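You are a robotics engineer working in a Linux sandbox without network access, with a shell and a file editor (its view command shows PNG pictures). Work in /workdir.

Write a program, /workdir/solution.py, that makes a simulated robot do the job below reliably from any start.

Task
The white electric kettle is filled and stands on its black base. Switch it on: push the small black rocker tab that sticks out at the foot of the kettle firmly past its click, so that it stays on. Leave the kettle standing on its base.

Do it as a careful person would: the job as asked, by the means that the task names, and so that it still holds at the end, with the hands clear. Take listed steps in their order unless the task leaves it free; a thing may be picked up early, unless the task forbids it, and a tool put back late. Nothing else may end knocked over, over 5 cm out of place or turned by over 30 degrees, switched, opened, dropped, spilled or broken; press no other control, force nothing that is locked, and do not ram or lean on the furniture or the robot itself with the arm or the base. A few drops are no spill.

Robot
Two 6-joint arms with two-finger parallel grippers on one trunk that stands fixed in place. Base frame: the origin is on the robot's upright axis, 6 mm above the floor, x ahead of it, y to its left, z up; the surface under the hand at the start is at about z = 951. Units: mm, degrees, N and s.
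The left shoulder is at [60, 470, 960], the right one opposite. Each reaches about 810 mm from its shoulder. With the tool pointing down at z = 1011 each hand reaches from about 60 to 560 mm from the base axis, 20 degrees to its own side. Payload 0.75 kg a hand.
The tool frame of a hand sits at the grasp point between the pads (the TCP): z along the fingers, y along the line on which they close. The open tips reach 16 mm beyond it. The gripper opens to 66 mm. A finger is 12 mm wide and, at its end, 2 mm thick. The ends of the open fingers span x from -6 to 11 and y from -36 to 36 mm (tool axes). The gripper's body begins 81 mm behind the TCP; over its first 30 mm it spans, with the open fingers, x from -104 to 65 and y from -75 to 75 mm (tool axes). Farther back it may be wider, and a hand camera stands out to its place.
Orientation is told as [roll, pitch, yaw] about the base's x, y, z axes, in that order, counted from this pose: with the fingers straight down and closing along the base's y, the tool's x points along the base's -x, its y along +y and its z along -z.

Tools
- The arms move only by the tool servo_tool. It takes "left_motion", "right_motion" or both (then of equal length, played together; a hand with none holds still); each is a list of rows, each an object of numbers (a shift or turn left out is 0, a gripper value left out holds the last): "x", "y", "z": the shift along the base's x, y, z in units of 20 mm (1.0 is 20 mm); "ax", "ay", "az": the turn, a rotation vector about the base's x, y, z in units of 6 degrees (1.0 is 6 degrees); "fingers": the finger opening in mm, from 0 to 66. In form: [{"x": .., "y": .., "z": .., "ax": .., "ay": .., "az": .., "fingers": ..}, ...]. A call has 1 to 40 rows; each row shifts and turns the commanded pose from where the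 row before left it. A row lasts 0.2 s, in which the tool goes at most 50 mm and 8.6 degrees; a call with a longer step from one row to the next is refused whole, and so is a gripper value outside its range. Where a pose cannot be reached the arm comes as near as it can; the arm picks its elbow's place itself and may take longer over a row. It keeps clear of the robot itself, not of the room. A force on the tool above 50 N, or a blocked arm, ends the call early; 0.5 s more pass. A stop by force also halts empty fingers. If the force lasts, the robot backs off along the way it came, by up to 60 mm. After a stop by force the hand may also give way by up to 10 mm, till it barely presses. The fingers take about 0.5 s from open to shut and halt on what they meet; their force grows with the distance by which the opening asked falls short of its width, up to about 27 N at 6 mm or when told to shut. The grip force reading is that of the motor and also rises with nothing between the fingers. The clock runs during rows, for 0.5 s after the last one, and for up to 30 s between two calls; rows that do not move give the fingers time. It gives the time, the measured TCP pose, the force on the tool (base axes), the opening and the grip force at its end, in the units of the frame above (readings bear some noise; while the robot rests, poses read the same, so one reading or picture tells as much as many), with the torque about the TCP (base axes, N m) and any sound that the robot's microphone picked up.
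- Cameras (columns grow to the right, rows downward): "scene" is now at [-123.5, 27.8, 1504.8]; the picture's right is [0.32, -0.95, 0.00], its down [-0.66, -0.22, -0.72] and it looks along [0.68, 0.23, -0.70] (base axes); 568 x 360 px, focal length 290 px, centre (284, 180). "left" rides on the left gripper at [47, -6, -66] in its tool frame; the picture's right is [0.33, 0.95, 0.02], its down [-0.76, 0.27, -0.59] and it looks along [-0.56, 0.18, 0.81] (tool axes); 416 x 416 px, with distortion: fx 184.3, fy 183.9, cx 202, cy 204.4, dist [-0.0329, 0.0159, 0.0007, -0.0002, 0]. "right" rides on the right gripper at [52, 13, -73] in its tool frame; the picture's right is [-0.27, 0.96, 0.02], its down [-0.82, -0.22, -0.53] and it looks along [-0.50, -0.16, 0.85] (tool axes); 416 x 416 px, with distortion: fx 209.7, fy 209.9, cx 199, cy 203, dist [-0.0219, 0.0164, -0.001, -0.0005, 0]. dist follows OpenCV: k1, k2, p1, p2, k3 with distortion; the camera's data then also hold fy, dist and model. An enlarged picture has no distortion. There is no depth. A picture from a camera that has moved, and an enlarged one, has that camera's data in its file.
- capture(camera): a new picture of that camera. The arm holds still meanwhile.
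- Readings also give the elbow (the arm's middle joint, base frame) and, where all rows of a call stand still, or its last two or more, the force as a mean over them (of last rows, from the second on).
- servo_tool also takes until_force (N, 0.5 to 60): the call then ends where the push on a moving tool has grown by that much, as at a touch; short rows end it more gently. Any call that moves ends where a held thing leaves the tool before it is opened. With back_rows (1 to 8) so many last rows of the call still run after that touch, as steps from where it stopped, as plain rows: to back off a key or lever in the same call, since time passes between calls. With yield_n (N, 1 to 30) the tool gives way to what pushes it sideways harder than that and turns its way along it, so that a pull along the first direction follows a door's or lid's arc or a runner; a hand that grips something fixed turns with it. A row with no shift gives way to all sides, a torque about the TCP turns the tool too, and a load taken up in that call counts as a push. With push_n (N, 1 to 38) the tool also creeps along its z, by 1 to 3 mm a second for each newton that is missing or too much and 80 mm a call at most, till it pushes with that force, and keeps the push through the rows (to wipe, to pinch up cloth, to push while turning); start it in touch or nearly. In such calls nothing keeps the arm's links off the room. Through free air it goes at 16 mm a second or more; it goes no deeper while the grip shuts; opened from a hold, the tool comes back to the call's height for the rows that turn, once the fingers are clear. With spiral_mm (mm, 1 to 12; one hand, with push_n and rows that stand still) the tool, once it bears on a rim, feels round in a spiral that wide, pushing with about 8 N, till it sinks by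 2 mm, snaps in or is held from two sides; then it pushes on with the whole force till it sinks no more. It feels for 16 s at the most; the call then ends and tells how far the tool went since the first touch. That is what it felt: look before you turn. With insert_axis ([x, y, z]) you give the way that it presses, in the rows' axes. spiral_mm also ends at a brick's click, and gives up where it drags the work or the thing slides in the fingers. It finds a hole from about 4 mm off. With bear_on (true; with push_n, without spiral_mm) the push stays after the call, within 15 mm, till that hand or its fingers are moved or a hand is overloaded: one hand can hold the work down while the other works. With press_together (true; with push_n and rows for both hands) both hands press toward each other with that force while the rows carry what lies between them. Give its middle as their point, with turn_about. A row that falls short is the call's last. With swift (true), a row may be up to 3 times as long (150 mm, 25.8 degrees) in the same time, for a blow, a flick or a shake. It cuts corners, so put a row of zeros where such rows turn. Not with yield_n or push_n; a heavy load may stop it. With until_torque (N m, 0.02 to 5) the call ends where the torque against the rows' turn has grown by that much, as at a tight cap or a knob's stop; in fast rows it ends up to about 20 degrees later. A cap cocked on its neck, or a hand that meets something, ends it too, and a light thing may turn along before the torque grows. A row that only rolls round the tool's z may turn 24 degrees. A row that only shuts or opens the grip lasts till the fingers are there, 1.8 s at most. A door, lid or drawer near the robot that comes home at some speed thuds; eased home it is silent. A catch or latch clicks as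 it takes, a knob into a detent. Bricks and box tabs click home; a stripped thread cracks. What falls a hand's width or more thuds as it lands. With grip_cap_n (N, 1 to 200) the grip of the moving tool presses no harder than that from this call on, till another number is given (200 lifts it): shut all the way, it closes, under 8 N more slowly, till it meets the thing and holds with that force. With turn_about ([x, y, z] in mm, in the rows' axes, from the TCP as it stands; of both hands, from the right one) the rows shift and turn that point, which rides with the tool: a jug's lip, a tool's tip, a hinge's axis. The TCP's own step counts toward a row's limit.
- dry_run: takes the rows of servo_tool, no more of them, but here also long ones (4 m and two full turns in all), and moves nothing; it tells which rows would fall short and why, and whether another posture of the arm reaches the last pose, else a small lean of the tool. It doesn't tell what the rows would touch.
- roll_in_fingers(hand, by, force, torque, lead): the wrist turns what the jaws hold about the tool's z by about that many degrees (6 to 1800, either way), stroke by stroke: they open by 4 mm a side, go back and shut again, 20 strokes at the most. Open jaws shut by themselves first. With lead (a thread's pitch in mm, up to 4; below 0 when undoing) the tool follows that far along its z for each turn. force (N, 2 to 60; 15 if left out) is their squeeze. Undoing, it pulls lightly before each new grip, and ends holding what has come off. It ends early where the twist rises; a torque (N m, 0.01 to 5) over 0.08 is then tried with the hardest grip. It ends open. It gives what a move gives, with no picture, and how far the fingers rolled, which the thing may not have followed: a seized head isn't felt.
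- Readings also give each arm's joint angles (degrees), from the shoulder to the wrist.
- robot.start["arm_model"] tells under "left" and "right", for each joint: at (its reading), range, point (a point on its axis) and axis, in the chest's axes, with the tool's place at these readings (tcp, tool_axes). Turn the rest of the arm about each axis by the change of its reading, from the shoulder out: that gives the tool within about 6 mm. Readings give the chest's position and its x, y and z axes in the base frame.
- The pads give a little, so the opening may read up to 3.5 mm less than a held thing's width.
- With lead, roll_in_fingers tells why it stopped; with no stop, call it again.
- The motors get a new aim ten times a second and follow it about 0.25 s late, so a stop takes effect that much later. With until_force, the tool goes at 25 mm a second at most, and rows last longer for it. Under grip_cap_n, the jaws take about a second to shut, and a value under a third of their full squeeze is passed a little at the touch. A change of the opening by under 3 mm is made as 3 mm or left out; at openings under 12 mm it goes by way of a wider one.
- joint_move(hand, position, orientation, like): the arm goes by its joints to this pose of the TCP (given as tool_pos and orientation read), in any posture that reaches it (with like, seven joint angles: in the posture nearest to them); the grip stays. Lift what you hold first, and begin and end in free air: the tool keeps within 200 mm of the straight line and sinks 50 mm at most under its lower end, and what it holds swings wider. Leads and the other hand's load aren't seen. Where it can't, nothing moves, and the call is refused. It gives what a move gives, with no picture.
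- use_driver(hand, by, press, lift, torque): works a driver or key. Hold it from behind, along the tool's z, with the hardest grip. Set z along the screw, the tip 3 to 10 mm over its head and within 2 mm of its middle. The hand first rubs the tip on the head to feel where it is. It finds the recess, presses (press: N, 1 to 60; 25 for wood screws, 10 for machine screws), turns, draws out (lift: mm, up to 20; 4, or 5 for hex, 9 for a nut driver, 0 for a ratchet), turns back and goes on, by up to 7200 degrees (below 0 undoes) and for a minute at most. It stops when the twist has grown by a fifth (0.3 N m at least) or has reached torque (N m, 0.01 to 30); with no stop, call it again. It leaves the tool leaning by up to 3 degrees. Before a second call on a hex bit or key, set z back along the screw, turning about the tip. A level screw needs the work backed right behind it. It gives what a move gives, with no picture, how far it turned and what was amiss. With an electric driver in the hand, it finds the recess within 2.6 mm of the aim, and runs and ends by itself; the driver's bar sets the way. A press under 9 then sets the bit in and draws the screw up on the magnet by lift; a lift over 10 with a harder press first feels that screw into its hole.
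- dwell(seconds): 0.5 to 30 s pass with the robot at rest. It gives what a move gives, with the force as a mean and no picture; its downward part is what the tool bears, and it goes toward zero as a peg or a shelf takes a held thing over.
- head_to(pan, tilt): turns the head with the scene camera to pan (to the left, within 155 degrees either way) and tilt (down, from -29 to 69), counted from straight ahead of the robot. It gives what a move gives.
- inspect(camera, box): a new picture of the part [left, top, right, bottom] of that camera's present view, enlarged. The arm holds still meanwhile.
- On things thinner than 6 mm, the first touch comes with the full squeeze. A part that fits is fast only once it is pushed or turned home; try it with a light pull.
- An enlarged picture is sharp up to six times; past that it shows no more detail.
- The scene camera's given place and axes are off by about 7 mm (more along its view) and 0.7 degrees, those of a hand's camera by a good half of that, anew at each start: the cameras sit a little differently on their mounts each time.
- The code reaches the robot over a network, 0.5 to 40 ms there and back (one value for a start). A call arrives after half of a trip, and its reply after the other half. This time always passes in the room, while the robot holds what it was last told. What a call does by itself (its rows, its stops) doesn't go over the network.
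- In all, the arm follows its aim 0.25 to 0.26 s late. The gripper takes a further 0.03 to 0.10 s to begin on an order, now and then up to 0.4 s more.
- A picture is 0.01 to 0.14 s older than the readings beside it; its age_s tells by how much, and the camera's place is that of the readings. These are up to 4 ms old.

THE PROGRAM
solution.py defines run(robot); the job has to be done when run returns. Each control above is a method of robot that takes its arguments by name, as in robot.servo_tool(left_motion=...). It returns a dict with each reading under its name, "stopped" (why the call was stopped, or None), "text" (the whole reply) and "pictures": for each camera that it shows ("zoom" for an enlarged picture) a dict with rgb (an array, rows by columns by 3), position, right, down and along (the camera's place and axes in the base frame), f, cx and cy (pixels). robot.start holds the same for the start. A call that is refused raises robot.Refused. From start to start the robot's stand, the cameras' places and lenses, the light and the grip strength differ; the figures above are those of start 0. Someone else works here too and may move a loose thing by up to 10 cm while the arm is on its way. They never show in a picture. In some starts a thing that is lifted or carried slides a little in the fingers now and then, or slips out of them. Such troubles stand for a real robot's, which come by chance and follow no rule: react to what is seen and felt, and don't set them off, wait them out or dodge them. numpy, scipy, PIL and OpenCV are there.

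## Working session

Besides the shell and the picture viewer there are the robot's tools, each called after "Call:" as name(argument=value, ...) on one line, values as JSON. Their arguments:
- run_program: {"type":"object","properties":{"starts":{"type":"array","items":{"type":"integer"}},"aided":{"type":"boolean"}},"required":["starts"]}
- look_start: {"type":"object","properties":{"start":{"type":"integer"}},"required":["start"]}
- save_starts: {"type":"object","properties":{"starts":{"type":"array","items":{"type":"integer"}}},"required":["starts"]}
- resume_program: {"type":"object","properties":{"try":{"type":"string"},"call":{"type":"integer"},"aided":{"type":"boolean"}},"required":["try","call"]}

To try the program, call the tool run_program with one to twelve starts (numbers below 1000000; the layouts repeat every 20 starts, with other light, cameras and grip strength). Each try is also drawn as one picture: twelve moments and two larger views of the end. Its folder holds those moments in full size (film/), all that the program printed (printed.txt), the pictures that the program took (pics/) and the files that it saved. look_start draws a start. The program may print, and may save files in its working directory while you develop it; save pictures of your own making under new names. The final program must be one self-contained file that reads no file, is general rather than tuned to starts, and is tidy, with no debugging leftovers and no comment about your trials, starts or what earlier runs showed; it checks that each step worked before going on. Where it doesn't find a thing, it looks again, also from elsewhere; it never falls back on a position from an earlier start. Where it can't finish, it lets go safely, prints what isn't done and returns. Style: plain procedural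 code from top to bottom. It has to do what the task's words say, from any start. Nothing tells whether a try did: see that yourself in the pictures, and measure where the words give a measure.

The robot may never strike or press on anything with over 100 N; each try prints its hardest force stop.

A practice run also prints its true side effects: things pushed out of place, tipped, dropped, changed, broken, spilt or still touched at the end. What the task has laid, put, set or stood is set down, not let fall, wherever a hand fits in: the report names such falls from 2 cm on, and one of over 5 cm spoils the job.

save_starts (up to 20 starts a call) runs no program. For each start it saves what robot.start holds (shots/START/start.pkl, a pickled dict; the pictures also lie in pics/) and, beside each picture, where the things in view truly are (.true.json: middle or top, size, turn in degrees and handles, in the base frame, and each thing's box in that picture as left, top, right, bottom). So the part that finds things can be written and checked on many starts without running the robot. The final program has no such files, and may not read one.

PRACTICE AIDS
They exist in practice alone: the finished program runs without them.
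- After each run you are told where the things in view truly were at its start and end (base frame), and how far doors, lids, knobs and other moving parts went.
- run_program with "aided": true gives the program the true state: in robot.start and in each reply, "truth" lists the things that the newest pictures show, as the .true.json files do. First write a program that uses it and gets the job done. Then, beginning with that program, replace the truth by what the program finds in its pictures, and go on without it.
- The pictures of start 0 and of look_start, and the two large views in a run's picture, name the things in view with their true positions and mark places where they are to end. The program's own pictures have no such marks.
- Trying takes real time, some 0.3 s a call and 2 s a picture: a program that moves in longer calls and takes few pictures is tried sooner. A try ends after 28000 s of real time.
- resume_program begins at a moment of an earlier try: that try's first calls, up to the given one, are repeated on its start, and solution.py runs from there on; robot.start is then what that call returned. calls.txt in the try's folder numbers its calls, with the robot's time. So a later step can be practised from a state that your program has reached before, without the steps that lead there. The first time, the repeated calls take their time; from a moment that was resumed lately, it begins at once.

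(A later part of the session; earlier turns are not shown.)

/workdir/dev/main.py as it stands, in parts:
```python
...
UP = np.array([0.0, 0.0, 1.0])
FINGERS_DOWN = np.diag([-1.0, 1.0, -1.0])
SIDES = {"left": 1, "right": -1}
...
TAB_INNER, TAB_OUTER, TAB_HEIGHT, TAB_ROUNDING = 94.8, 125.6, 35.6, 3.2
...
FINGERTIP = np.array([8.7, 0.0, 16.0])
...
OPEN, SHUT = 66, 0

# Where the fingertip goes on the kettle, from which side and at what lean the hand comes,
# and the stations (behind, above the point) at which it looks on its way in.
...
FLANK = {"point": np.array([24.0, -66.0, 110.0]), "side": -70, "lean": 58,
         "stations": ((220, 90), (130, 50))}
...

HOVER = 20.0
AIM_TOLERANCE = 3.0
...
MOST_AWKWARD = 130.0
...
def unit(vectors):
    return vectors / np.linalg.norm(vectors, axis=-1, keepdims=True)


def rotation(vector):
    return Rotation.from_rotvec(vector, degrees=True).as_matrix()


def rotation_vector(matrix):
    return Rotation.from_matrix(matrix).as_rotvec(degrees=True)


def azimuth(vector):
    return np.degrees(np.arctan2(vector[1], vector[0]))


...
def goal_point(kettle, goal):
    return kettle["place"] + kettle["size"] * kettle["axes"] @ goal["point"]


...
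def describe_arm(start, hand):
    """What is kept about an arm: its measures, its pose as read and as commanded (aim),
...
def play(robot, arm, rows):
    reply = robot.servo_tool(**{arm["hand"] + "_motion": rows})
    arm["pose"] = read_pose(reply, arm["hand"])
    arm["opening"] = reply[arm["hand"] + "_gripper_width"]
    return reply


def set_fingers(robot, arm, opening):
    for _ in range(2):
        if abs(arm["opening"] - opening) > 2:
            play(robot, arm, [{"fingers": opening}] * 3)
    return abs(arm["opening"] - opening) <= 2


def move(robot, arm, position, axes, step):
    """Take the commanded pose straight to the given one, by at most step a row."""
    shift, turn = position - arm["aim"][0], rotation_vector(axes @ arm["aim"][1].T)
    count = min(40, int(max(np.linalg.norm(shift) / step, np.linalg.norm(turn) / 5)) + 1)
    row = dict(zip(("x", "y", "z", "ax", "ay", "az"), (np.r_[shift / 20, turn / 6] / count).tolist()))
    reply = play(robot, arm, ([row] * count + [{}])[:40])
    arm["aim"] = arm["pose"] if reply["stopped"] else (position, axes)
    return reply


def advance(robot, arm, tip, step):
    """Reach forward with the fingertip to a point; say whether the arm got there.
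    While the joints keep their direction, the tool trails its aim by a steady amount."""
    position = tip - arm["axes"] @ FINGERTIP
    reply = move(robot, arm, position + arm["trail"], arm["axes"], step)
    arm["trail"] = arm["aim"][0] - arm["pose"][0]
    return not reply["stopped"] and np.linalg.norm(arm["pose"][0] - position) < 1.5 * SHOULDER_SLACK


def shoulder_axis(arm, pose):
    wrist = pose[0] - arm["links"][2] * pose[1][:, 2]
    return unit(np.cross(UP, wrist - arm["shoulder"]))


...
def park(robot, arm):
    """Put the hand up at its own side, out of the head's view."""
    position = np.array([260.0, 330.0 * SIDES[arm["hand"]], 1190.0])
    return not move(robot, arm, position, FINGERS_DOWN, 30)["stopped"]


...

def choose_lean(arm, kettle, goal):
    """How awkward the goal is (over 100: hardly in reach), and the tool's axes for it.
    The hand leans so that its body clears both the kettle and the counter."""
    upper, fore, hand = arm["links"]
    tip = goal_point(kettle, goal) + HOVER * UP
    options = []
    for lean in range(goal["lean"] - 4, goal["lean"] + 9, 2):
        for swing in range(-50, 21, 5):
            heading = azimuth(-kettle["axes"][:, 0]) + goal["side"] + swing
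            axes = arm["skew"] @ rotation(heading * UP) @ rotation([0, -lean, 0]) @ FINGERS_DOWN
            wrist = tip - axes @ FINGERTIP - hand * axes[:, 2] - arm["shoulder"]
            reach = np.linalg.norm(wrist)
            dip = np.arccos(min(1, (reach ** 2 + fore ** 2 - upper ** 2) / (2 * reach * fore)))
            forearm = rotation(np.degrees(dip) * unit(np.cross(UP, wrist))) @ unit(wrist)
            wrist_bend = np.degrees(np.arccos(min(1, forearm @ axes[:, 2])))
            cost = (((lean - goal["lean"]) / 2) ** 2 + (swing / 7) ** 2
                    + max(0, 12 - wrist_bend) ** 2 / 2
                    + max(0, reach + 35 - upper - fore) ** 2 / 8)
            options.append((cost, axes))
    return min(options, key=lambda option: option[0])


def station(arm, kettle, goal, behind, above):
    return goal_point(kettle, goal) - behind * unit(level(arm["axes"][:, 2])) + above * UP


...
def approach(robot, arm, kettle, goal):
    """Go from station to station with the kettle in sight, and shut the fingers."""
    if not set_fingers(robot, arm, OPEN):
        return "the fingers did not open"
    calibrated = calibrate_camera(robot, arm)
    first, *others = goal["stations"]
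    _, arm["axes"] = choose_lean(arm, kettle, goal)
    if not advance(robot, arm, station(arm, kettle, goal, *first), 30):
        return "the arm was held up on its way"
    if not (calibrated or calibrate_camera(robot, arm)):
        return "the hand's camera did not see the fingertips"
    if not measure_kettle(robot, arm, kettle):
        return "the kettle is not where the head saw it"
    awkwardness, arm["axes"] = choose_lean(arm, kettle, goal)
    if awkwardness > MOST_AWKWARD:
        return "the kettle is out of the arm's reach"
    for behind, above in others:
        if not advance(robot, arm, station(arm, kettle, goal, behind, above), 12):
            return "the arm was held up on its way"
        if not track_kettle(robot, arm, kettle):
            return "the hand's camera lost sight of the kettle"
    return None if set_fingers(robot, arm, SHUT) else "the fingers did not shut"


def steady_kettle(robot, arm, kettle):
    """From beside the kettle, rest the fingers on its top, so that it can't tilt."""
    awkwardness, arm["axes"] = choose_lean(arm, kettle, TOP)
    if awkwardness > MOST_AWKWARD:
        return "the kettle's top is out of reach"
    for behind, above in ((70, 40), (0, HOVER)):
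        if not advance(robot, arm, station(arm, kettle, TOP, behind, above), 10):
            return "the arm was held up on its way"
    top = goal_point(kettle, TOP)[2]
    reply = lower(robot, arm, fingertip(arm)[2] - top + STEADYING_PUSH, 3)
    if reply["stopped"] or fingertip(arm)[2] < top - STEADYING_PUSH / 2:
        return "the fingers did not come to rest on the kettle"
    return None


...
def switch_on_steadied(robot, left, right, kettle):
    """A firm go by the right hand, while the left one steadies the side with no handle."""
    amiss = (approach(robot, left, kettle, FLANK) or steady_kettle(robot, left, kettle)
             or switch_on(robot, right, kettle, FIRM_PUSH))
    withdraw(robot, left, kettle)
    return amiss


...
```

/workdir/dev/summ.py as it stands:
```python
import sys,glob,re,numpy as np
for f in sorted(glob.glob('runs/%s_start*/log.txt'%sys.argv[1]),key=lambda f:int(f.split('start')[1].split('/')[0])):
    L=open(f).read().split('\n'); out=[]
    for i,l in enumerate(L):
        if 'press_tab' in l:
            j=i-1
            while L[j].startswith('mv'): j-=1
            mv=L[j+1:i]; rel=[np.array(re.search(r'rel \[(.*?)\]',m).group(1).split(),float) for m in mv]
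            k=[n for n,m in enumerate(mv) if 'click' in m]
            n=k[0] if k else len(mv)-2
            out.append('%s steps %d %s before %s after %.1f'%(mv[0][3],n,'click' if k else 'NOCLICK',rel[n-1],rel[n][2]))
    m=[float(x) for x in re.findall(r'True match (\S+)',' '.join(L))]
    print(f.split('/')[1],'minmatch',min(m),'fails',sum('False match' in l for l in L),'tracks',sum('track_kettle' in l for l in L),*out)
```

```bash
cd /workdir; cp dev/main.py dev/main_v2.py; python3 - <<'EOF'
import re
s=open('dev/main.py').read()
def rep(a,b,n=1):
    global s
    assert s.count(a)==n,(a,s.count(a))
    s=s.replace(a,b)
rep(s[s.index("# Where the fingertip goes on the kettle"):s.index("HOVER = 20.0")],
'''# A goal is a point for the fingertip on the kettle, with the side from which the hand comes
# and its lean from straight down. On its way in, the hand looks from stations (behind and
# above the point), tipped down by a further nod to keep the kettle in view.
TAB = {"point": np.array([117.0, 0.0, TAB_HEIGHT + TAB_ROUNDING]), "side": 0, "lean": 48,
       "stations": ((200, 150), (85, 75), (25, 42)), "nod": 0}
TOP = {"point": np.array([15.0, -41.5, 218.0]), "side": -70, "lean": 88,
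       "stations": ((230, 0), (140, -30)), "nod": 36}

''')
rep(s[s.index("def move(robot"):s.index("def advance(")],
'''def held_up(reply):
    return bool(reply["stopped"]) or "out of reach" in reply["text"]


def move(robot, arm, position, axes, step):
    """Take the commanded pose straight to the given one, by at most step a row."""
    shift, turn = position - arm["aim"][0], rotation_vector(axes @ arm["aim"][1].T)
    count = min(39, int(max(np.linalg.norm(shift) / step, np.linalg.norm(turn) / 5)) + 1)
    values = np.r_[shift / 20, turn / 6] / count
    row = dict(zip(("x", "y", "z", "ax", "ay", "az"), values.tolist()))
    reply = play(robot, arm, [row] * count + [{}])
    arm["aim"] = arm["pose"] if held_up(reply) else (position, axes)
    return reply


''')
rep('''return not reply["stopped"] and np.linalg.norm(arm["pose"][0] - position)''','''return not held_up(reply) and np.linalg.norm(arm["pose"][0] - position)''')
rep('''    return not move(robot, arm, position, FINGERS_DOWN, 30)["stopped"]''','''    move(robot, arm, position, FINGERS_DOWN, 30)''')
rep(s[s.index("def choose_lean("):s.index("def station(")],
'''def strain(arm, pose):
    """A cost for poses that stretch the arm out, or straighten its wrist on the way there."""
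    upper, fore, hand = arm["links"]
    pointing = pose[1][:, 2]
    wrist = pose[0] - hand * pointing - arm["shoulder"]
    reach = np.linalg.norm(wrist)
    sag = np.arccos(min(1, (reach ** 2 + fore ** 2 - upper ** 2) / (2 * reach * fore)))
    downward = np.degrees(np.arcsin(wrist[2] / reach) - sag - np.arcsin(pointing[2]))
    sideways = np.degrees(np.arcsin(pointing @ shoulder_axis(arm, pose)))
    least_bend = np.hypot(sideways, max(0, downward - 10))
    return max(0, 12 - least_bend) ** 2 / 2 + max(0, reach + 35 - upper - fore) ** 2 / 8


def choose_lean(arm, kettle, goal):
    """How awkward the goal is (over 100: hardly in reach), and the tool's axes for it.
    The hand leans so that its body clears both the kettle and the counter."""
    tip = goal_point(kettle, goal) + HOVER * UP
    options = []
    for lean in range(goal["lean"] - 4, goal["lean"] + 9, 2):
        for swing in range(-50, 21, 5):
            heading = azimuth(-kettle["axes"][:, 0]) + goal["side"] + swing
            axes = arm["skew"] @ rotation(heading * UP) @ rotation([0, -lean, 0]) @ FINGERS_DOWN
            cost = ((lean - goal["lean"]) / 2) ** 2 + (swing / 7) ** 2
            options.append((cost + strain(arm, (tip - axes @ FINGERTIP, axes)), axes))
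    return min(options, key=lambda option: option[0])


''')
rep('''    _, arm["axes"] = choose_lean(arm, kettle, goal)
''','''    nod = rotation([0, -goal["nod"], 0])
    arm["axes"] = choose_lean(arm, kettle, goal)[1] @ nod
''')
rep('''    awkwardness, arm["axes"] = choose_lean(arm, kettle, goal)
    if awkwardness > MOST_AWKWARD:
        return "the kettle is out of the arm's reach"
''','''    awkwardness, axes = choose_lean(arm, kettle, goal)
    if awkwardness > MOST_AWKWARD:
        return "the kettle is out of the arm's reach"
    arm["axes"] = axes @ nod
''')
rep('''    return None if set_fingers(robot, arm, SHUT) else''','''    arm["axes"] = axes
    return None if set_fingers(robot, arm, SHUT) else''')
rep('''    awkwardness, arm["axes"] = choose_lean(arm, kettle, TOP)
    if awkwardness > MOST_AWKWARD:
        return "the kettle's top is out of reach"
''','')
rep("approach(robot, left, kettle, FLANK)","approach(robot, left, kettle, TOP)")
open('dev/main.py','w').write(s)
EOF
cat > dev/pathsim.py <<'EOF'
import sys,pickle,json,glob,os; sys.path.insert(0,'dev')
from main import *
rng=np.random.default_rng(0)
def bend(arm,p,ax):
    u,f,h=arm['links']; w=p-h*ax[:,2]-arm['shoulder']; r=np.linalg.norm(w)
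    d=np.arccos(min(1,(r*r+f*f-u*u)/(2*r*f))); fo=rotation(np.degrees(d)*unit(np.cross(UP,w)))@unit(w)
    return np.degrees(np.arccos(min(1,fo@ax[:,2]))),r
def path(arm,k,g,k0):
    nod=rotation([0,-g['nod'],0]); P=[arm['pose']]
    sk=arm['skew']; arm['skew']=np.eye(3)
    arm['axes']=choose_lean(arm,k0,g)[1]@nod; P.append((station(arm,k0,g,*g['stations'][0])-arm['axes']@FINGERTIP,arm['axes']))
    arm['skew']=sk
    c,ax=choose_lean(arm,k,g); arm['axes']=ax@nod
    for st in g['stations'][1:]: P.append((station(arm,k,g,*st)-arm['axes']@FINGERTIP,arm['axes']))
    arm['axes']=ax
    for st in (((70,40),(0,20),(0,-30)) if g is TOP else ((0,20),(0,0))): P.append((station(arm,k,g,*st)-ax@FINGERTIP,ax))
    for st in ((0,50),(140,120)): P.append((station(arm,k,g,*st)-ax@FINGERTIP,ax))
    P.append((np.array([260.,330*SIDES[arm['hand']],1190]),FINGERS_DOWN))
    B=[]
    for (p,a),(q,b) in zip(P,P[1:]):
        v=rotation_vector(b@a.T); x=np.array([bend(arm,p+t*(q-p),rotation(t*v)@a) for t in np.linspace(0,1,20)]); B.append((x[:,0].min(),x[:,1].max()))
    B=np.array(B)
    return c,azimuth(-ax[:,2]@k['axes']),np.degrees(np.arccos(-ax[2,2])),np.degrees(np.arccos(-(ax@nod)[2,2])),B[:,0].min(),B[:,0].argmin(),B[:,1].max()
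def kettle_of(n):
    s=pickle.load(open('shots/%d/start.pkl'%n,'rb'))
    t=[x for f in glob.glob('shots/%d/pics/*.true.json'%n) for x in json.load(open(f))['things'] if x['name']=='kettle switch']
    if not t: return s,None
    t=t[0]
    ax=rotation(azimuth(np.cross(t['axis'],UP))*UP); size=0.923+(t['pivot'][2]-880)*0.151/139
    return s,{'axes':ax,'size':size,'place':np.array(t['pivot'])-size*ax@[71.2,0,35.6]}
if __name__=='__main__':
  for n in sorted(map(int,os.listdir('shots')),key=lambda n:(n%20,n)):
    s,k=kettle_of(n)
    if k is None: continue
    head=np.array([-120,0,1505.]); k0=dict(k,size=1.0,place=head+(k['place']-head)/k['size'])
    o=''
    for h,g in (('left',TOP),('right',TAB)):
        R=[]
        for i in range(5):
            a=describe_arm(s,h); a['skew']=rotation(rng.normal(0,2.,3)*(i>0)); R.append(path(a,k,g,k0 if h=='right' else k))
        R=np.array(R); j=R[:,4].argmin()
        o+=' | %s cost %3.0f(%3.0f) side %3.0f lean %2.0f/%2.0f bend %4.1f min %4.1f@%d reach %3.0f'%(h[0],R[0,0],R[:,0].max(),*R[0,1:5],R[j,4],R[j,5],R[:,6].max())
    print('%3d'%n,o)
EOF
python3 dev/pathsim.py
```

```text
  0  | l cost   1(  1) side -75 lean 88/124 bend 14.9 min 11.4@5 reach 545 | r cost  10( 12) side   5 lean 54/54 bend 33.0 min 33.0@4 reach 586
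 20  | l cost   1(  2) side -75 lean 88/124 bend 14.9 min 12.7@5 reach 543 | r cost  10( 17) side   5 lean 54/54 bend 33.0 min 32.3@4 reach 588
 40  | l cost   1(  2) side -75 lean 88/124 bend 14.9 min 12.8@4 reach 546 | r cost  10( 18) side   5 lean 54/54 bend 33.0 min 33.0@4 reach 585
 60  | l cost   1(  1) side -75 lean 88/124 bend 14.9 min 11.5@5 reach 537 | r cost  10( 22) side   5 lean 54/54 bend 33.1 min 32.1@4 reach 587
 80  | l cost   1(  1) side -75 lean 88/124 bend 14.9 min 14.1@5 reach 543 | r cost  10( 30) side   5 lean 54/54 bend 33.0 min 32.6@4 reach 592
100  | l cost   1(  2) side -75 lean 88/124 bend 14.9 min 11.0@4 reach 537 | r cost  10( 13) side   5 lean 54/54 bend 33.1 min 32.9@4 reach 587
  1  | l cost   1(  1) side -75 lean 88/124 bend 17.0 min 13.6@5 reach 584 | r cost   0(  0) side   0 lean 48/48 bend 40.0 min 36.5@4 reach 580
 21  | l cost   1(  1) side -75 lean 88/124 bend 17.0 min 11.5@4 reach 584 | r cost   0(  1) side   0 lean 48/48 bend 39.9 min 36.6@4 reach 583
  2  | l cost   1(  1) side -75 lean 88/124 bend 17.5 min 14.9@7 reach 570 | r cost   0(  0) side   0 lean 48/48 bend 27.4 min 27.4@4 reach 557
 22  | l cost   1(  1) side -75 lean 88/124 bend 17.5 min 12.7@7 reach 589 | r cost   0(  0) side   0 lean 48/48 bend 27.4 min 24.0@4 reach 547
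  3  | l cost   1(  2) side -75 lean 88/124 bend 13.9 min 13.9@5 reach 558 | r cost   0(  0) side   0 lean 48/48 bend 32.2 min 28.9@4 reach 571
 23  | l cost   1(  2) side -75 lean 88/124 bend 13.9 min 13.8@5 reach 575 | r cost   0(  0) side   0 lean 48/48 bend 32.1 min 26.8@4 reach 579
  4  | l cost   2(  2) side -80 lean 88/124 bend 14.6 min  8.8@7 reach 604 | r cost   0(  0) side   0 lean 48/48 bend 13.4 min 13.4@4 reach 494
 24  | l cost   2(  2) side -80 lean 88/124 bend 14.6 min 11.9@7 reach 575 | r cost   0(  1) side   0 lean 48/48 bend 13.4 min 13.4@4 reach 494
 44  | l cost   2(  2) side -80 lean 88/124 bend 14.6 min 10.6@7 reach 596 | r cost   0(  2) side   0 lean 48/48 bend 13.4 min 13.4@4 reach 496
  5  | l cost   1(  1) side -75 lean 88/124 bend 13.9 min 11.2@5 reach 584 | r cost   0(  0) side  -0 lean 48/48 bend 21.2 min 18.6@4 reach 541
 25  | l cost   1(  2) side -75 lean 88/124 bend 13.9 min 10.8@5 reach 592 | r cost   0(  0) side  -0 lean 48/48 bend 21.1 min 18.7@4 reach 537
  6  | l cost   1(  1) side -75 lean 88/124 bend 16.6 min 11.5@4 reach 551 | r cost  14( 21) side  10 lean 54/54 bend 32.1 min 30.6@1 reach 586
 26  | l cost   1(  1) side -75 lean 88/124 bend 16.6 min 12.9@5 reach 544 | r cost  14( 17) side  10 lean 54/54 bend 32.1 min 30.7@1 reach 588
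  7  | l cost   1(  2) side -75 lean 88/124 bend 13.9 min 13.7@4 reach 559 | r cost  23( 45) side   5 lean 56/56 bend 34.0 min 31.4@4 reach 597
 27  | l cost   1(  1) side -75 lean 88/124 bend 13.9 min 11.5@4 reach 561 | r cost  23( 38) side   5 lean 56/56 bend 33.8 min 31.1@4 reach 595
 47  | l cost   1(  2) side -75 lean 88/124 bend 13.9 min 11.3@4 reach 562 | r cost  23( 48) side   5 lean 56/56 bend 33.9 min 33.6@4 reach 598
 67  | l cost   1(  1) side -75 lean 88/124 bend 13.9 min 10.7@4 reach 559 | r cost  23( 55) side   5 lean 56/56 bend 34.0 min 33.3@4 reach 600
 87  | l cost   1(  1) side -75 lean 88/124 bend 13.9 min 12.8@4 reach 564 | r cost  23( 42) side   5 lean 56/56 bend 33.9 min 32.7@4 reach 596
107  | l cost   1(  2) side -75 lean 88/124 bend 13.9 min 13.9@5 reach 558 | r cost  23( 53) side   5 lean 56/56 bend 34.0 min 31.4@4 reach 599
  8  | l cost   2(  2) side -80 lean 88/124 bend 15.7 min 12.4@5 reach 598 | r cost   0(  0) side   0 lean 48/48 bend 30.7 min 22.9@4 reach 584
 28  | l cost   2(  2) side -80 lean 88/124 bend 14.9 min 11.4@5 reach 570 | r cost   0(  0) side   0 lean 48/48 bend 30.7 min 28.5@4 reach 578
  9  | l cost  88(102) side -60 lean 96/132 bend  8.8 min  7.3@4 reach 608 | r cost   0(  0) side  -0 lean 48/48 bend 30.8 min 26.7@4 reach 526
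 29  | l cost  89(106) side -60 lean 96/132 bend  8.8 min  8.1@4 reach 609 | r cost   0(  0) side  -0 lean 48/48 bend 30.8 min 29.0@4 reach 578
 10  | l cost   2(  2) side -80 lean 88/124 bend 13.0 min 11.7@5 reach 499 | r cost   0(  0) side   0 lean 48/48 bend 34.3 min 33.4@4 reach 550
 30  | l cost   2(  2) side -80 lean 88/124 bend 13.0 min 13.0@5 reach 501 | r cost   0(  0) side   0 lean 48/48 bend 34.3 min 34.1@4 reach 549
 11  | l cost   7( 15) side -75 lean 92/128 bend 14.0 min  9.8@4 reach 592 | r cost   0(  0) side  -0 lean 48/48 bend 38.2 min 35.6@4 reach 569
 31  | l cost   7(  7) side -75 lean 92/128 bend 14.0 min  9.4@4 reach 589 | r cost   0(  0) side  -0 lean 48/48 bend 38.2 min 34.8@4 reach 567
 12  | l cost   1(  1) side -75 lean 88/124 bend 15.7 min 10.9@7 reach 555 | r cost   0(  0) side  -0 lean 48/48 bend 26.5 min 24.3@4 reach 537
 32  | l cost   1(  1) side -75 lean 88/124 bend 16.9 min 10.7@7 reach 580 | r cost   0(  0) side  -0 lean 48/48 bend 26.5 min 23.6@4 reach 535
 13  | l cost   1(  1) side -65 lean 88/124 bend 15.5 min 15.5@5 reach 585 | r cost   0(  0) side  -0 lean 48/48 bend 16.6 min 16.2@4 reach 540
 33  | l cost   1(  2) side -65 lean 88/124 bend 15.5 min 12.3@5 reach 596 | r cost   0(  1) side  -0 lean 48/48 bend 16.6 min 16.6@4 reach 538
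 14  | l cost   2(  2) side -80 lean 88/124 bend 13.3 min 13.3@0 reach 536 | r cost   0(  0) side   0 lean 48/48 bend 30.6 min 26.1@4 reach 604
 34  | l cost   2(  2) side -80 lean 88/124 bend 13.5 min 13.5@0 reach 540 | r cost   0(  0) side   0 lean 48/48 bend 30.8 min 25.8@4 reach 557
 15  | l cost  80( 94) side -65 lean 96/132 bend  7.5 min  7.5@0 reach 609 | r cost   1(  2) side   0 lean 50/50 bend 42.7 min 39.3@4 reach 585
 35  | l cost  78( 90) side -65 lean 96/132 bend  7.6 min  7.6@0 reach 608 | r cost   1(  2) side   0 lean 50/50 bend 42.7 min 41.8@4 reach 586
 55  | l cost  79( 82) side -65 lean 96/132 bend  7.6 min  7.6@0 reach 606 | r cost   1(  4) side   0 lean 50/50 bend 42.7 min 39.6@4 reach 586
 75  | l cost  79( 79) side -65 lean 96/132 bend  7.6 min  7.6@4 reach 606 | r cost   1(  4) side   0 lean 50/50 bend 42.7 min 41.3@4 reach 585
 95  | l cost  79( 99) side -65 lean 96/132 bend  7.6 min  7.6@0 reach 610 | r cost   1(  3) side   0 lean 50/50 bend 42.7 min 41.4@4 reach 585
115  | l cost  79( 98) side -65 lean 96/132 bend  7.6 min  6.6@4 reach 610 | r cost   1(  2) side   0 lean 50/50 bend 42.7 min 39.9@4 reach 585
 16  | l cost   2(  2) side -80 lean 88/124 bend 13.6 min 10.4@5 reach 523 | r cost   0(  0) side   0 lean 48/48 bend 35.0 min 35.0@4 reach 556
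 36  | l cost   2(  2) side -80 lean 88/124 bend 13.6 min 10.5@4 reach 522 | r cost   0(  0) side   0 lean 48/48 bend 35.0 min 32.3@4 reach 557
 17  | l cost   0(  1) side -70 lean 88/124 bend 15.9 min 13.4@5 reach 569 | r cost  65( 95) side  15 lean 56/56 bend 35.6 min 29.4@1 reach 607
 37  | l cost   0(  0) side -70 lean 88/124 bend 15.9 min 13.2@4 reach 569 | r cost  65( 80) side  15 lean 56/56 bend 35.7 min 31.5@2 reach 604
 57  | l cost   0(  0) side -70 lean 88/124 bend 15.9 min 14.3@4 reach 565 | r cost  64( 92) side  15 lean 56/56 bend 35.6 min 29.4@1 reach 606
 77  | l cost   0(  0) side -70 lean 88/124 bend 15.9 min 14.9@4 reach 570 | r cost  66(114) side  15 lean 56/56 bend 35.6 min 29.9@2 reach 610
 97  | l cost   0(  0) side -70 lean 88/124 bend 15.9 min 13.7@4 reach 573 | r cost  66( 85) side  15 lean 56/56 bend 35.6 min 34.7@2 reach 605
117  | l cost   0(  0) side -70 lean 88/124 bend 15.9 min 13.2@4 reach 574 | r cost  65(112) side  15 lean 56/56 bend 35.6 min 27.2@4 reach 609
137  | l cost   0(  0) side -70 lean 88/124 bend 15.9 min 15.2@4 reach 568 | r cost  64(159) side  15 lean 56/56 bend 35.6 min 31.3@1 reach 616
157  | l cost   0(  0) side -70 lean 88/124 bend 15.9 min 15.0@4 reach 570 | r cost  64(138) side  15 lean 56/56 bend 35.6 min 30.0@2 reach 613
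177  | l cost   0(  0) side -70 lean 88/124 bend 15.9 min 13.8@4 reach 571 | r cost  64( 91) side  15 lean 56/56 bend 35.6 min 30.7@1 reach 606
 18  | l cost   2(  2) side -80 lean 88/124 bend 17.6 min 14.2@7 reach 532 | r cost   0(  0) side  -0 lean 48/48 bend 13.0 min 13.0@1 reach 564
 38  | l cost   2(  2) side -80 lean 88/124 bend 17.6 min 12.4@7 reach 535 | r cost   0(  0) side  -0 lean 48/48 bend 13.0 min 13.0@1 reach 569
 19  | l cost   1(  1) side -75 lean 88/124 bend 17.3 min 15.0@4 reach 586 | r cost   0(  1) side  -0 lean 48/48 bend 39.6 min 30.7@4 reach 582
 39  | l cost   1(  1) side -75 lean 88/124 bend 17.3 min 12.0@4 reach 583 | r cost   0(  0) side  -0 lean 48/48 bend 39.6 min 33.1@4 reach 583
```

```bash
cd /workdir; sed -i 's/nod = rotation(\[0, -goal\["nod"\], 0\])/nod = rotation([0, goal["nod"], 0])/' dev/main.py; python3 dev/pathsim.py | awk '$1<20'; cat dev/gap.py; grep -h "approach\|press_tab\|measure" runs/*_start{17,37}/log.txt | cut -c1-200
```

```text
  0  | l cost   1(  1) side -75 lean 88/124 bend 14.9 min 11.4@5 reach 545 | r cost  10( 12) side   5 lean 54/54 bend 33.0 min 33.0@4 reach 586
  1  | l cost   1(  1) side -75 lean 88/124 bend 17.0 min 13.6@5 reach 584 | r cost   0(  0) side   0 lean 48/48 bend 40.0 min 36.5@4 reach 580
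  2  | l cost   1(  1) side -75 lean 88/124 bend 17.5 min 14.9@7 reach 570 | r cost   0(  0) side   0 lean 48/48 bend 27.4 min 27.4@4 reach 557
  3  | l cost   1(  2) side -75 lean 88/124 bend 13.9 min 13.9@5 reach 558 | r cost   0(  0) side   0 lean 48/48 bend 32.2 min 28.9@4 reach 571
  4  | l cost   2(  2) side -80 lean 88/124 bend 14.6 min  8.8@7 reach 604 | r cost   0(  0) side   0 lean 48/48 bend 13.4 min 13.4@4 reach 494
  5  | l cost   1(  1) side -75 lean 88/124 bend 13.9 min 11.2@5 reach 584 | r cost   0(  0) side  -0 lean 48/48 bend 21.2 min 18.6@4 reach 541
  6  | l cost   1(  1) side -75 lean 88/124 bend 16.6 min 11.5@4 reach 551 | r cost  14( 21) side  10 lean 54/54 bend 32.1 min 30.6@1 reach 586
  7  | l cost   1(  2) side -75 lean 88/124 bend 13.9 min 13.7@4 reach 559 | r cost  23( 45) side   5 lean 56/56 bend 34.0 min 31.4@4 reach 597
  8  | l cost   2(  2) side -80 lean 88/124 bend 15.7 min 12.4@5 reach 598 | r cost   0(  0) side   0 lean 48/48 bend 30.7 min 22.9@4 reach 584
  9  | l cost  88(102) side -60 lean 96/132 bend  8.8 min  7.3@4 reach 608 | r cost   0(  0) side  -0 lean 48/48 bend 30.8 min 26.7@4 reach 526
 10  | l cost   2(  2) side -80 lean 88/124 bend 13.0 min 11.7@5 reach 499 | r cost   0(  0) side   0 lean 48/48 bend 34.3 min 33.4@4 reach 550
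 11  | l cost   7( 15) side -75 lean 92/128 bend 14.0 min  9.8@4 reach 592 | r cost   0(  0) side  -0 lean 48/48 bend 38.2 min 35.6@4 reach 569
 12  | l cost   1(  1) side -75 lean 88/124 bend 15.7 min 10.9@7 reach 555 | r cost   0(  0) side  -0 lean 48/48 bend 26.5 min 24.3@4 reach 537
 13  | l cost   1(  1) side -65 lean 88/124 bend 15.5 min 15.5@5 reach 585 | r cost   0(  0) side  -0 lean 48/48 bend 16.6 min 16.2@4 reach 540
 14  | l cost   2(  2) side -80 lean 88/124 bend 13.3 min 13.3@0 reach 536 | r cost   0(  0) side   0 lean 48/48 bend 30.6 min 26.1@4 reach 604
 15  | l cost  80( 94) side -65 lean 96/132 bend  7.5 min  7.5@0 reach 609 | r cost   1(  2) side   0 lean 50/50 bend 42.7 min 39.3@4 reach 585
 16  | l cost   2(  2) side -80 lean 88/124 bend 13.6 min 10.4@5 reach 523 | r cost   0(  0) side   0 lean 48/48 bend 35.0 min 35.0@4 reach 556
 17  | l cost   0(  1) side -70 lean 88/124 bend 15.9 min 13.4@5 reach 569 | r cost  65( 95) side  15 lean 56/56 bend 35.6 min 29.4@1 reach 607
 18  | l cost   2(  2) side -80 lean 88/124 bend 17.6 min 14.2@7 reach 532 | r cost   0(  0) side  -0 lean 48/48 bend 13.0 min 13.0@1 reach 564
 19  | l cost   1(  1) side -75 lean 88/124 bend 17.3 min 15.0@4 reach 586 | r cost   0(  1) side  -0 lean 48/48 bend 39.6 min 30.7@4 reach 582
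import sys; sys.path.insert(0,'dev')
from main import *
pts=[(x,y,z) for x in np.linspace(-30,30,4) for y in np.linspace(-75,75,11) for z in (-81,-96,-111)]
pts+=[(x,y,z) for x in np.linspace(-104,65,12) for y in (-25,0,25) for z in (-81,-96,-111,-130)]
pts+=[(x,s*w,z) for z,b,f,w in FINGER_SECTIONS+[(-38,-21,23,40),(-70,-27,25,45)] for x in (b,0,f) for s in (-1,1)]
pts=np.array(pts)
def box(p,side,lean):
    ax=rotation((180+side)*UP)@rotation([0,-lean,0])@FINGERS_DOWN
    return np.array(p)*0.93+(pts-FINGERTIP)@ax.T
for rs,rl in ((0,48),(10,52),(15,52)):
  for ls,ll in ((-80,70),(-65,78)):
    o=[]
    for z in (100,115,130,150,170):
        A=box([66,-17.7,z],ls,ll);B=box([112,0,34],rs,rl); D=np.linalg.norm(A[:,None]-B,axis=2); i,j=np.unravel_index(D.argmin(),D.shape)
        o.append('%d: %.0f'%(z,D.min())+(' %s %s'%(pts[i].round(),pts[j].round()) if z==130 else ''))
    print(rs,rl,ls,ll,*o,sep=' | ')
  measure_kettle True size 1.074 pp [ 572.5   51.  1022.8] d [ 48.7   9.1 -34.9] rel [245.1  19.5 178.9] skew [ 2.7 -0.3 -1.2]
  press_tab False size 1.074 pp [ 573.    51.8 1025.8] d [0. 0. 0.] rel [-2.2 -0.6  1.6] skew [ 1.8  0.5 -1.6]
  measure_kettle True size 1.074 pp [ 571.6   38.  1022.5] d [ 0.7 -7.1 -1.1] rel [ 161.6 -123.7  145.7] skew [-1.9 -0.4 -2.1]
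  press_tab False size 1.074 pp [ 571.9   38.  1025.3] d [0. 0. 0.] rel [-2.   3.7  1.2] skew [-1.8 -0.4 -1.6]
  measure_kettle True size 1.073 pp [ 571.4   38.  1023.3] d [ 0.3 -7.   0. ] rel [ 151.6 -130.3  153.9] skew [-2.  -0.5 -2. ]
  press_tab False size 1.073 pp [ 571.2   37.7 1025.5] d [0. 0. 0.] rel [-2.9  2.5  1.3] skew [-1.7 -0.5 -1.5]
  measure_kettle True size 1.073 pp [ 571.8   38.6 1024.5] d [ 1.5 -6.4  0.8] rel [ 150.9 -130.8  156. ] skew [-1.9 -0.3 -2.1]
  press_tab False size 1.073 pp [ 571.7   37.8 1025.8] d [0. 0. 0.] rel [-1.3  4.7  0.7] skew [-1.7 -0.5 -1.6]
  measure_kettle True size 1.073 pp [ 571.3   38.3 1023.6] d [ 1.4 -6.7 -0.3] rel [ 153.6 -128.8  153.6] skew [-2.  -0.4 -2. ]
  press_tab True size 1.073 pp [ 571.7   37.8 1025.3] d [0. 0. 0.] rel [-3.3  3.  -8.5] skew [-1.7 -0.4 -1.6]
  measure_kettle True size 1.073 pp [ 568.8   48.5 1024.8] d [ 49.3   9.1 -32.9] rel [245.4  18.4 176.4] skew [ 2.5 -0.1 -1.4]
  press_tab True size 1.073 pp [ 568.1   49.5 1025.8] d [0. 0. 0.] rel [  1.1   0.5 -11.3] skew [ 1.8  0.4 -1.5]
  measure_kettle True size 1.056 pp [ 568.9   47.6 1028.1] d [ 33.9   5.4 -30.1] rel [227.9  38.9 174.5] skew [ 2.3  0.3 -2.3]
mv r 57.4 rel [-5.9 -3.8 -9.2] F [18.7, 20.8, 9.6] q [46.5 48.2 36.1 -4.5 39.7] stopped in row 3 (right hand): the force on the tool passed its limit at 50 N (the readings are from after the stop); th
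  press_tab True size 1.056 pp [ 570.9   50.4 1026.7] d [0. 0. 0.] rel [ 2.5 -0.4 68. ] skew [ 2.   0.5 -2.1]
```

```bash
cd /workdir; cat runs/012_start17/log.txt | cut -c1-200; grep -h "press_tab" runs/01[23]*/log.txt | sed 's/.*skew//'
```

```text
   fit 0 kettle_outline True match 0.98 tab 0.91 lit False
   fit 1 fingers_outline True match 1.00
mv r 7.5 rel  F [-6.7, -13.1, -9.9] q [ 57.9  -4.5  80.3 -18.7  54. ] 
   fit 2 kettle_outline True match 0.93 tab 0.88 lit False
  measure_kettle True size 1.073 pp [ 568.8   48.5 1024.8] d [ 49.3   9.1 -32.9] rel [245.4  18.4 176.4] skew [ 2.5 -0.1 -1.4]
mv r 11.8 rel [83.2 21.6 71.1] F [-14.7, -15.0, -6.7] q [46.3 21.3 68.1 -3.  33.8] 
   fit 3 kettle_outline True match 0.91 tab 0.94 lit False
  track_kettle True size 1.073 pp [ 567.3   49.9 1024.2] d [-1.5  1.4 -0.7] rel [82.6 23.6 71.7] skew [ 2.3  0.  -1.7]
mv r 13.8 rel [23.6  6.2 43.4] F [-20.8, -20.2, -8.4] q [46.2 36.6 48.4 -2.6 38. ] 
   fit 4 kettle_outline True match 0.89 tab 1.00 lit False
  track_kettle True size 1.073 pp [ 567.6   49.1 1025.3] d [ 0.3 -0.8  1.1] rel [23.5  5.4 42.3] skew [ 2.1  0.2 -1.6]
mv r 15.4 rel [23.4  5.2 42.6] F [-2.6, -1.7, 1.8] q [46.2 36.6 48.3 -2.6 37.9] 
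mv r 17.4 rel [ 3.4 -0.  18.8] F [-23.2, -24.0, -8.5] q [46.1 42.7 42.1 -2.4 38. ] 
   fit 5 kettle_outline True match 0.79 tab 0.81 lit False
  track_kettle True size 1.073 pp [ 568.1   49.5 1025.8] d [0.5 0.4 0.6] rel [ 4.1  0.  18.2] skew [ 1.8  0.4 -1.5]
mv r 18.9 rel [2.2 0.5 7.5] F [-13.1, -12.6, -1.6] q [46.1 43.8 41.5 -2.8 38.4] 
mv r 20.1 rel [2.  0.6 3. ] F [-22.3, -21.3, -5.5] q [46.1 44.1 41.7 -2.8 38.3] 
mv r 21.2 rel [1.6 0.3 3.8] F [-6.6, -6.8, 0.4] q [46.1 44.1 41.7 -2.8 38.1] 
mv r 22.3 rel [ 1.3 -0.2  1.9] F [0.3, 0.8, 5.9] q [46.1 44.2 41.6 -2.7 38.1] 
   fit 6 kettle_outline True match 0.72 tab 0.77 lit False
  track_kettle True size 1.073 pp [ 568.6   49.5 1025.8] d [ 0.5  0.1 -0.1] rel [ 1.8 -0.4  2. ] skew [ 1.8  0.5 -1.5]
mv r 23.5 rel [ 0.8 -0.4  2. ] F [2.5, 5.1, 8.3] q [46.1 44.3 41.7 -2.7 37.8] 
mv r 24.6 rel [ 0.9 -0.4  1.7] F [-13.0, -12.8, 0.8] q [46.1 44.4 41.3 -2.7 38.2] 
mv r 25.7 rel [ 0.  -0.7  1.5] F [5.3, 6.5, 11.0] q [46.1 44.4 41.5 -2.7 37.7] 
mv r 26.8 rel [ 0.5 -0.8  1.3] F [-19.1, -18.8, -0.7] q [46.1 44.4 41.5 -2.6 37.8] 
mv r 27.9 rel [-0.4 -0.7  1.3] F [8.2, 9.9, 13.5] q [46.1 44.5 41.6 -2.5 37.4] 
   fit 7 kettle_outline True match 0.69 tab 0.73 lit False
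  track_kettle True size 1.073 pp [ 568.2   49.5 1025.5] d [ 0.1 -0.  -0.3] rel [-0.4 -0.7  1.6] skew [ 1.9  0.3 -1.5]
mv r 29.1 rel [-0.1 -0.6  1.2] F [-18.5, -18.0, 1.7] q [46.1 44.5 41.4 -2.4 37.7] 
mv r 30.2 rel [-0.3 -0.6  1.1] F [-11.7, -12.6, 5.9] q [46.1 44.6 41.3 -2.4 37.7] 
mv r 31.4 rel [-1.5 -0.9  1.4] F [1.5, 1.1, 11.9] q [46.1 44.7 41.3 -2.4 37.3] 
mv r 32.5 rel [-1.4 -0.9  1.3] F [-10.4, -10.7, 9.3] q [46.1 44.8 40.9 -2.4 37.6] 
mv r 33.6 rel [-2.1 -1.1  1.2] F [-7.6, -7.3, 10.9] q [46.1 44.9 40.9 -2.4 37.4] 
   fit 8 kettle_outline True match 0.72 tab 0.70 lit False
  track_kettle True size 1.073 pp [ 568.    49.3 1025.3] d [-0.1 -0.1 -0.5] rel [-2.2 -1.2  1.8] skew [ 2.   0.2 -1.5]
mv r 34.8 rel [-3.2 -0.2  1.1] F [-17.7, -18.3, 6.8] q [46.1 45.1 40.6 -3.1 37.5] 
mv r 35.9 rel [-3.2 -0.2  1.1] F [4.0, 3.4, 17.2] q [46.1 45.2 40.5 -3.1 37.5] 
mv r 37.0 rel [-3.2 -0.2  0.9] F [-17.4, -16.2, 7.8] q [46.1 45.2 40.6 -3.1 37.5] 
mv r 38.1 rel [-3.5 -0.4  1.1] F [4.7, 4.8, 19.2] q [46.1 45.2 40.5 -3.1 37.4] 
mv r 39.2 rel [-4.2 -0.6  0.7] F [-5.1, -5.6, 15.5] q [46.1 45.3 40.5 -3.1 37.1] 
   fit 9 kettle_outline True match 0.72 tab 0.73 lit False
  track_kettle True size 1.073 pp [ 568.5   49.5 1025.1] d [ 0.4  0.1 -0.7] rel [-3.8 -0.7  1.4] skew [ 2.   0.1 -1.4]
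mv r 40.5 rel [-4.  -0.6  0.6] F [-0.4, 0.1, 20.1] q [46.1 45.3 40.5 -3.1 37.2] 
mv r 41.6 rel [-4.1 -0.7  0.5] F [-16.3, -16.3, 14.5] q [46.1 45.3 40.5 -3.1 37.1] 
mv r 42.7 rel [-4.9 -0.7  0.5] F [-18.9, -20.2, 12.4] q [46.1 45.5 40.1 -3.2 37.1] 
mv r 43.8 rel [-5.1 -0.8  0.6] F [1.8, 1.8, 23.0] q [46.1 45.6 40.1 -3.2 37.1] 
mv r 44.9 rel [-5.2 -0.9 -9.7] F [-2.9, -2.4, 20.5] q [46.1 46.5 39.7 -3.1 37.8]  heard: click
mv r 46.0 rel [-5.6 -1.1 -9.7] F [3.1, 2.8, 25.7] q [46.1 46.4 39.9 -3.1 37.5] 
mv r 47.1 rel [-5.4 -1.1 -9.5] F [-21.2, -20.6, 12.8] q [46.1 46.4 39.9 -3.  37.5] 
mv r 48.2 rel [-5.5 -1.1 -9.5] F [4.9, 6.1, 26.1] q [46.1 46.4 39.9 -3.  37.5] 
mv r 49.3 rel [ -5.6  -1.3 -10.6] F [-9.2, -6.6, 21.3] q [46.1 46.2 40.6 -3.  36.7] 
mv r 50.5 rel [ -5.6  -1.3 -10.6] F [-15.6, -15.2, 19.8] q [46.1 46.2 40.6 -2.9 36.7] 
mv r 51.6 rel [ -5.6  -1.3 -10.4] F [-12.4, -14.1, 21.1] q [46.1 46.2 40.6 -3.  36.7] 
mv r 52.7 rel [-5.9 -1.4 -9.9] F [-8.5, -8.5, 22.4] q [46.1 46.2 40.6 -3.  36.6] 
mv r 53.8 rel [ -6.   -1.4 -10. ] F [-8.7, -9.0, 25.6] q [46.1 46.2 40.6 -3.  36.6] 
mv r 54.9 rel [ -6.   -1.4 -10. ] F [1.9, 2.3, 30.5] q [46.1 46.2 40.5 -3.  36.6] 
mv r 56.0 rel [ -6.   -1.6 -10.3] F [-15.4, -14.7, 23.1] q [46.1 46.2 40.6 -2.9 36.6] 
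mv r 57.1 rel [ -5.7  -1.9 -15.8] F [-18.5, -19.2, 21.2] q [46.1 46.6 40.6 -2.9 36.9] 
mv r 62.0 rel [  1.1   0.5 -11.3] F [1.3, 2.8, -2.0] q [46.1 45.2 41.7 -2.7 38.4] 
  press_tab True size 1.073 pp [ 568.1   49.5 1025.8] d [0. 0. 0.] rel [  1.1   0.5 -11.3] skew [ 1.8  0.4 -1.5]
mv r 64.0 rel [ 4.5  1.3 27. ] F [-1.6, -1.9, -9.5] q [46.1 42.2 41.7 -2.8 38.2] 
mv r 66.3 rel [136.3  37.4 118. ] F [14.9, 13.6, 6.0] q [46.6  8.7 78.7 -4.2 33.3] 
mv r 70.0 rel [456.5 175.3 143.5] F [10.0, 8.3, 10.5] q [ 35.3 -15.5  81.9  -0.6 114.2] 
   fit 10 kettle_outline True match 0.77 tab 0.41 lit True
 [-0.5 -0.7  0.6]
 [-1.  -1.2  1.1]
 [ 2.3  2.7 -2.8]
 [ 1.8  0.4 -1.5]
 [2.4 1.5 1.1]
 [ 1.3 -0.1  0.4]
 [ 4.1  1.7 -3.7]
 [-3.2  0.8 -0.3]
 [-0.6  0.8  1.2]
 [-0.9 -1.6  1.7]
 [ 2.2  0.1 -2.1]
 [-0.7 -3.5  1.9]
 [-2.1  0.7 -0.3]
 [1.9 0.1 0.3]
 [-0.9  3.3 -0.9]
 [ 4.1  2.2 -3.7]
 [ 1.1  0.9 -1.9]
 [-3.6  0.7 -0.5]
 [ 3.5  5.3 -1.9]
 [ 1.4  1.3 -1.5]
 [-0.1  0.7  0.9]
 [-1.4 -1.4  0.5]
 [-0.5 -0.6 -0. ]
 [-0.2  0.3 -0.4]
```

```bash
cd /workdir; sed -i "s/nod=rotation(\[0,-g\['nod'\],0\])/nod=rotation([0,g['nod'],0])/" dev/pathsim.py; python3 dev/pathsim.py | awk '$1<20' | cut -c1-82; python3 dev/summ.py 013; python3 dev/summ.py 009
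```

```text
  0  | l cost   1(  1) side -75 lean 88/52 bend 14.9 min 11.4@5 reach 545 | r cost
  1  | l cost   1(  1) side -75 lean 88/52 bend 17.0 min 13.6@5 reach 584 | r cost
  2  | l cost   1(  1) side -75 lean 88/52 bend 17.5 min 13.4@2 reach 570 | r cost
  3  | l cost   1(  2) side -75 lean 88/52 bend 13.9 min 13.9@5 reach 558 | r cost
  4  | l cost   2(  2) side -80 lean 88/52 bend 14.6 min  8.8@7 reach 604 | r cost
  5  | l cost   1(  1) side -75 lean 88/52 bend 13.9 min 11.2@5 reach 584 | r cost
  6  | l cost   1(  1) side -75 lean 88/52 bend 16.6 min 11.5@4 reach 551 | r cost
  7  | l cost   1(  2) side -75 lean 88/52 bend 13.9 min 13.7@4 reach 559 | r cost
  8  | l cost   2(  2) side -80 lean 88/52 bend 15.7 min 12.4@5 reach 598 | r cost
  9  | l cost  88(102) side -60 lean 96/60 bend  8.8 min  7.3@4 reach 608 | r cost
 10  | l cost   2(  2) side -80 lean 88/52 bend 13.0 min 11.7@5 reach 499 | r cost
 11  | l cost   7( 15) side -75 lean 92/56 bend 14.0 min  9.8@4 reach 592 | r cost
 12  | l cost   1(  1) side -75 lean 88/52 bend 18.7 min 10.9@7 reach 555 | r cost
 13  | l cost   1(  1) side -65 lean 88/52 bend 13.3 min 13.1@2 reach 585 | r cost
 14  | l cost   2(  2) side -80 lean 88/52 bend 18.9 min 12.3@2 reach 536 | r cost
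 15  | l cost  80( 94) side -65 lean 96/60 bend  8.8 min  8.8@4 reach 609 | r cost
 16  | l cost   2(  2) side -80 lean 88/52 bend 13.6 min 10.4@5 reach 523 | r cost
 17  | l cost   0(  1) side -70 lean 88/52 bend 15.9 min 13.4@5 reach 569 | r cost
 18  | l cost   2(  2) side -80 lean 88/52 bend 17.6 min 14.2@7 reach 532 | r cost
 19  | l cost   1(  1) side -75 lean 88/52 bend 17.3 min 15.0@4 reach 586 | r cost
013_start201 minmatch 0.84 fails 0 tracks 3 r steps 4 click before [-2.3  0.7 -1.9] after -5.9
013_start202 minmatch 0.89 fails 0 tracks 3 r steps 6 click before [-1.9 -0.1  0.6] after -6.7
013_start203 minmatch 0.88 fails 0 tracks 3 r steps 5 click before [-1.6 -0.1  2.3] after -7.4
013_start204 minmatch 0.91 fails 0 tracks 3 r steps 5 click before [-1.6 -0.5 -3. ] after -4.3
013_start205 minmatch 0.93 fails 0 tracks 3 r steps 5 click before [-1.6  0.5 -1.8] after -6.3
013_start206 minmatch 0.87 fails 0 tracks 3 r steps 8 click before [-3.8  1.4  1.4] after -7.2
013_start207 minmatch 0.82 fails 0 tracks 3 r steps 26 click before [-9.1  1.1  0.2] after -8.7
013_start208 minmatch 0.9 fails 0 tracks 3 r steps 10 click before [-3.7  0.4  0.6] after -9.0
013_start209 minmatch 0.87 fails 0 tracks 3 r steps 5 click before [-1.5 -0.9  2.3] after -7.4
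013_start210 minmatch 0.92 fails 0 tracks 3 r steps 5 click before [-1.7  0.1  1.9] after -5.5
013_start211 minmatch 0.79 fails 0 tracks 3 r steps 7 click before [-2.7 -0.4  3.3] after -5.9
013_start212 minmatch 0.89 fails 0 tracks 3 r steps 8 click before [-3.1  0.   1.7] after -7.7
009_start1 minmatch 0.79 fails 0 tracks 3 r steps 5 click before [-2.3  0.9  2.4] after -4.2
009_start3 minmatch 0.91 fails 0 tracks 3 r steps 4 click before [-3.   0.4  2.4] after -5.7
009_start5 minmatch 0.78 fails 0 tracks 3 r steps 4 click before [-1.1 -1.4  1.3] after -3.3
009_start7 minmatch 0.89 fails 0 tracks 4 r steps 11 click before [-3.9 -3.4  2.3] after -5.7
009_start8 minmatch 0.92 fails 0 tracks 3 r steps 6 click before [-3.8  0.5  1.7] after -7.1
009_start10 minmatch 0.82 fails 0 tracks 3 r steps 10 click before [-6.4 -0.5 -0.1] after -8.7
009_start11 minmatch 0.76 fails 0 tracks 3 r steps 33 click before [-11.2   0.2  -1.3] after -8.5
009_start12 minmatch 0.82 fails 0 tracks 3 r steps 7 click before [-2.7 -2.2  0.2] after -8.5
009_start14 minmatch 0.81 fails 0 tracks 3 r steps 35 click before [-11.1  -2.3   0.1] after -7.3
009_start16 minmatch 0.88 fails 0 tracks 3 r steps 21 click before [-9.3 -0.5  1.7] after -6.6
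009_start19 minmatch 0.88 fails 0 tracks 3 r steps 7 click before [-2.2 -1.   0.9] after -8.0
009_start37 minmatch 0.91 fails 0 tracks 3 r steps 7 click before [-0.5 -0.6 -2.5] after -10.1
```

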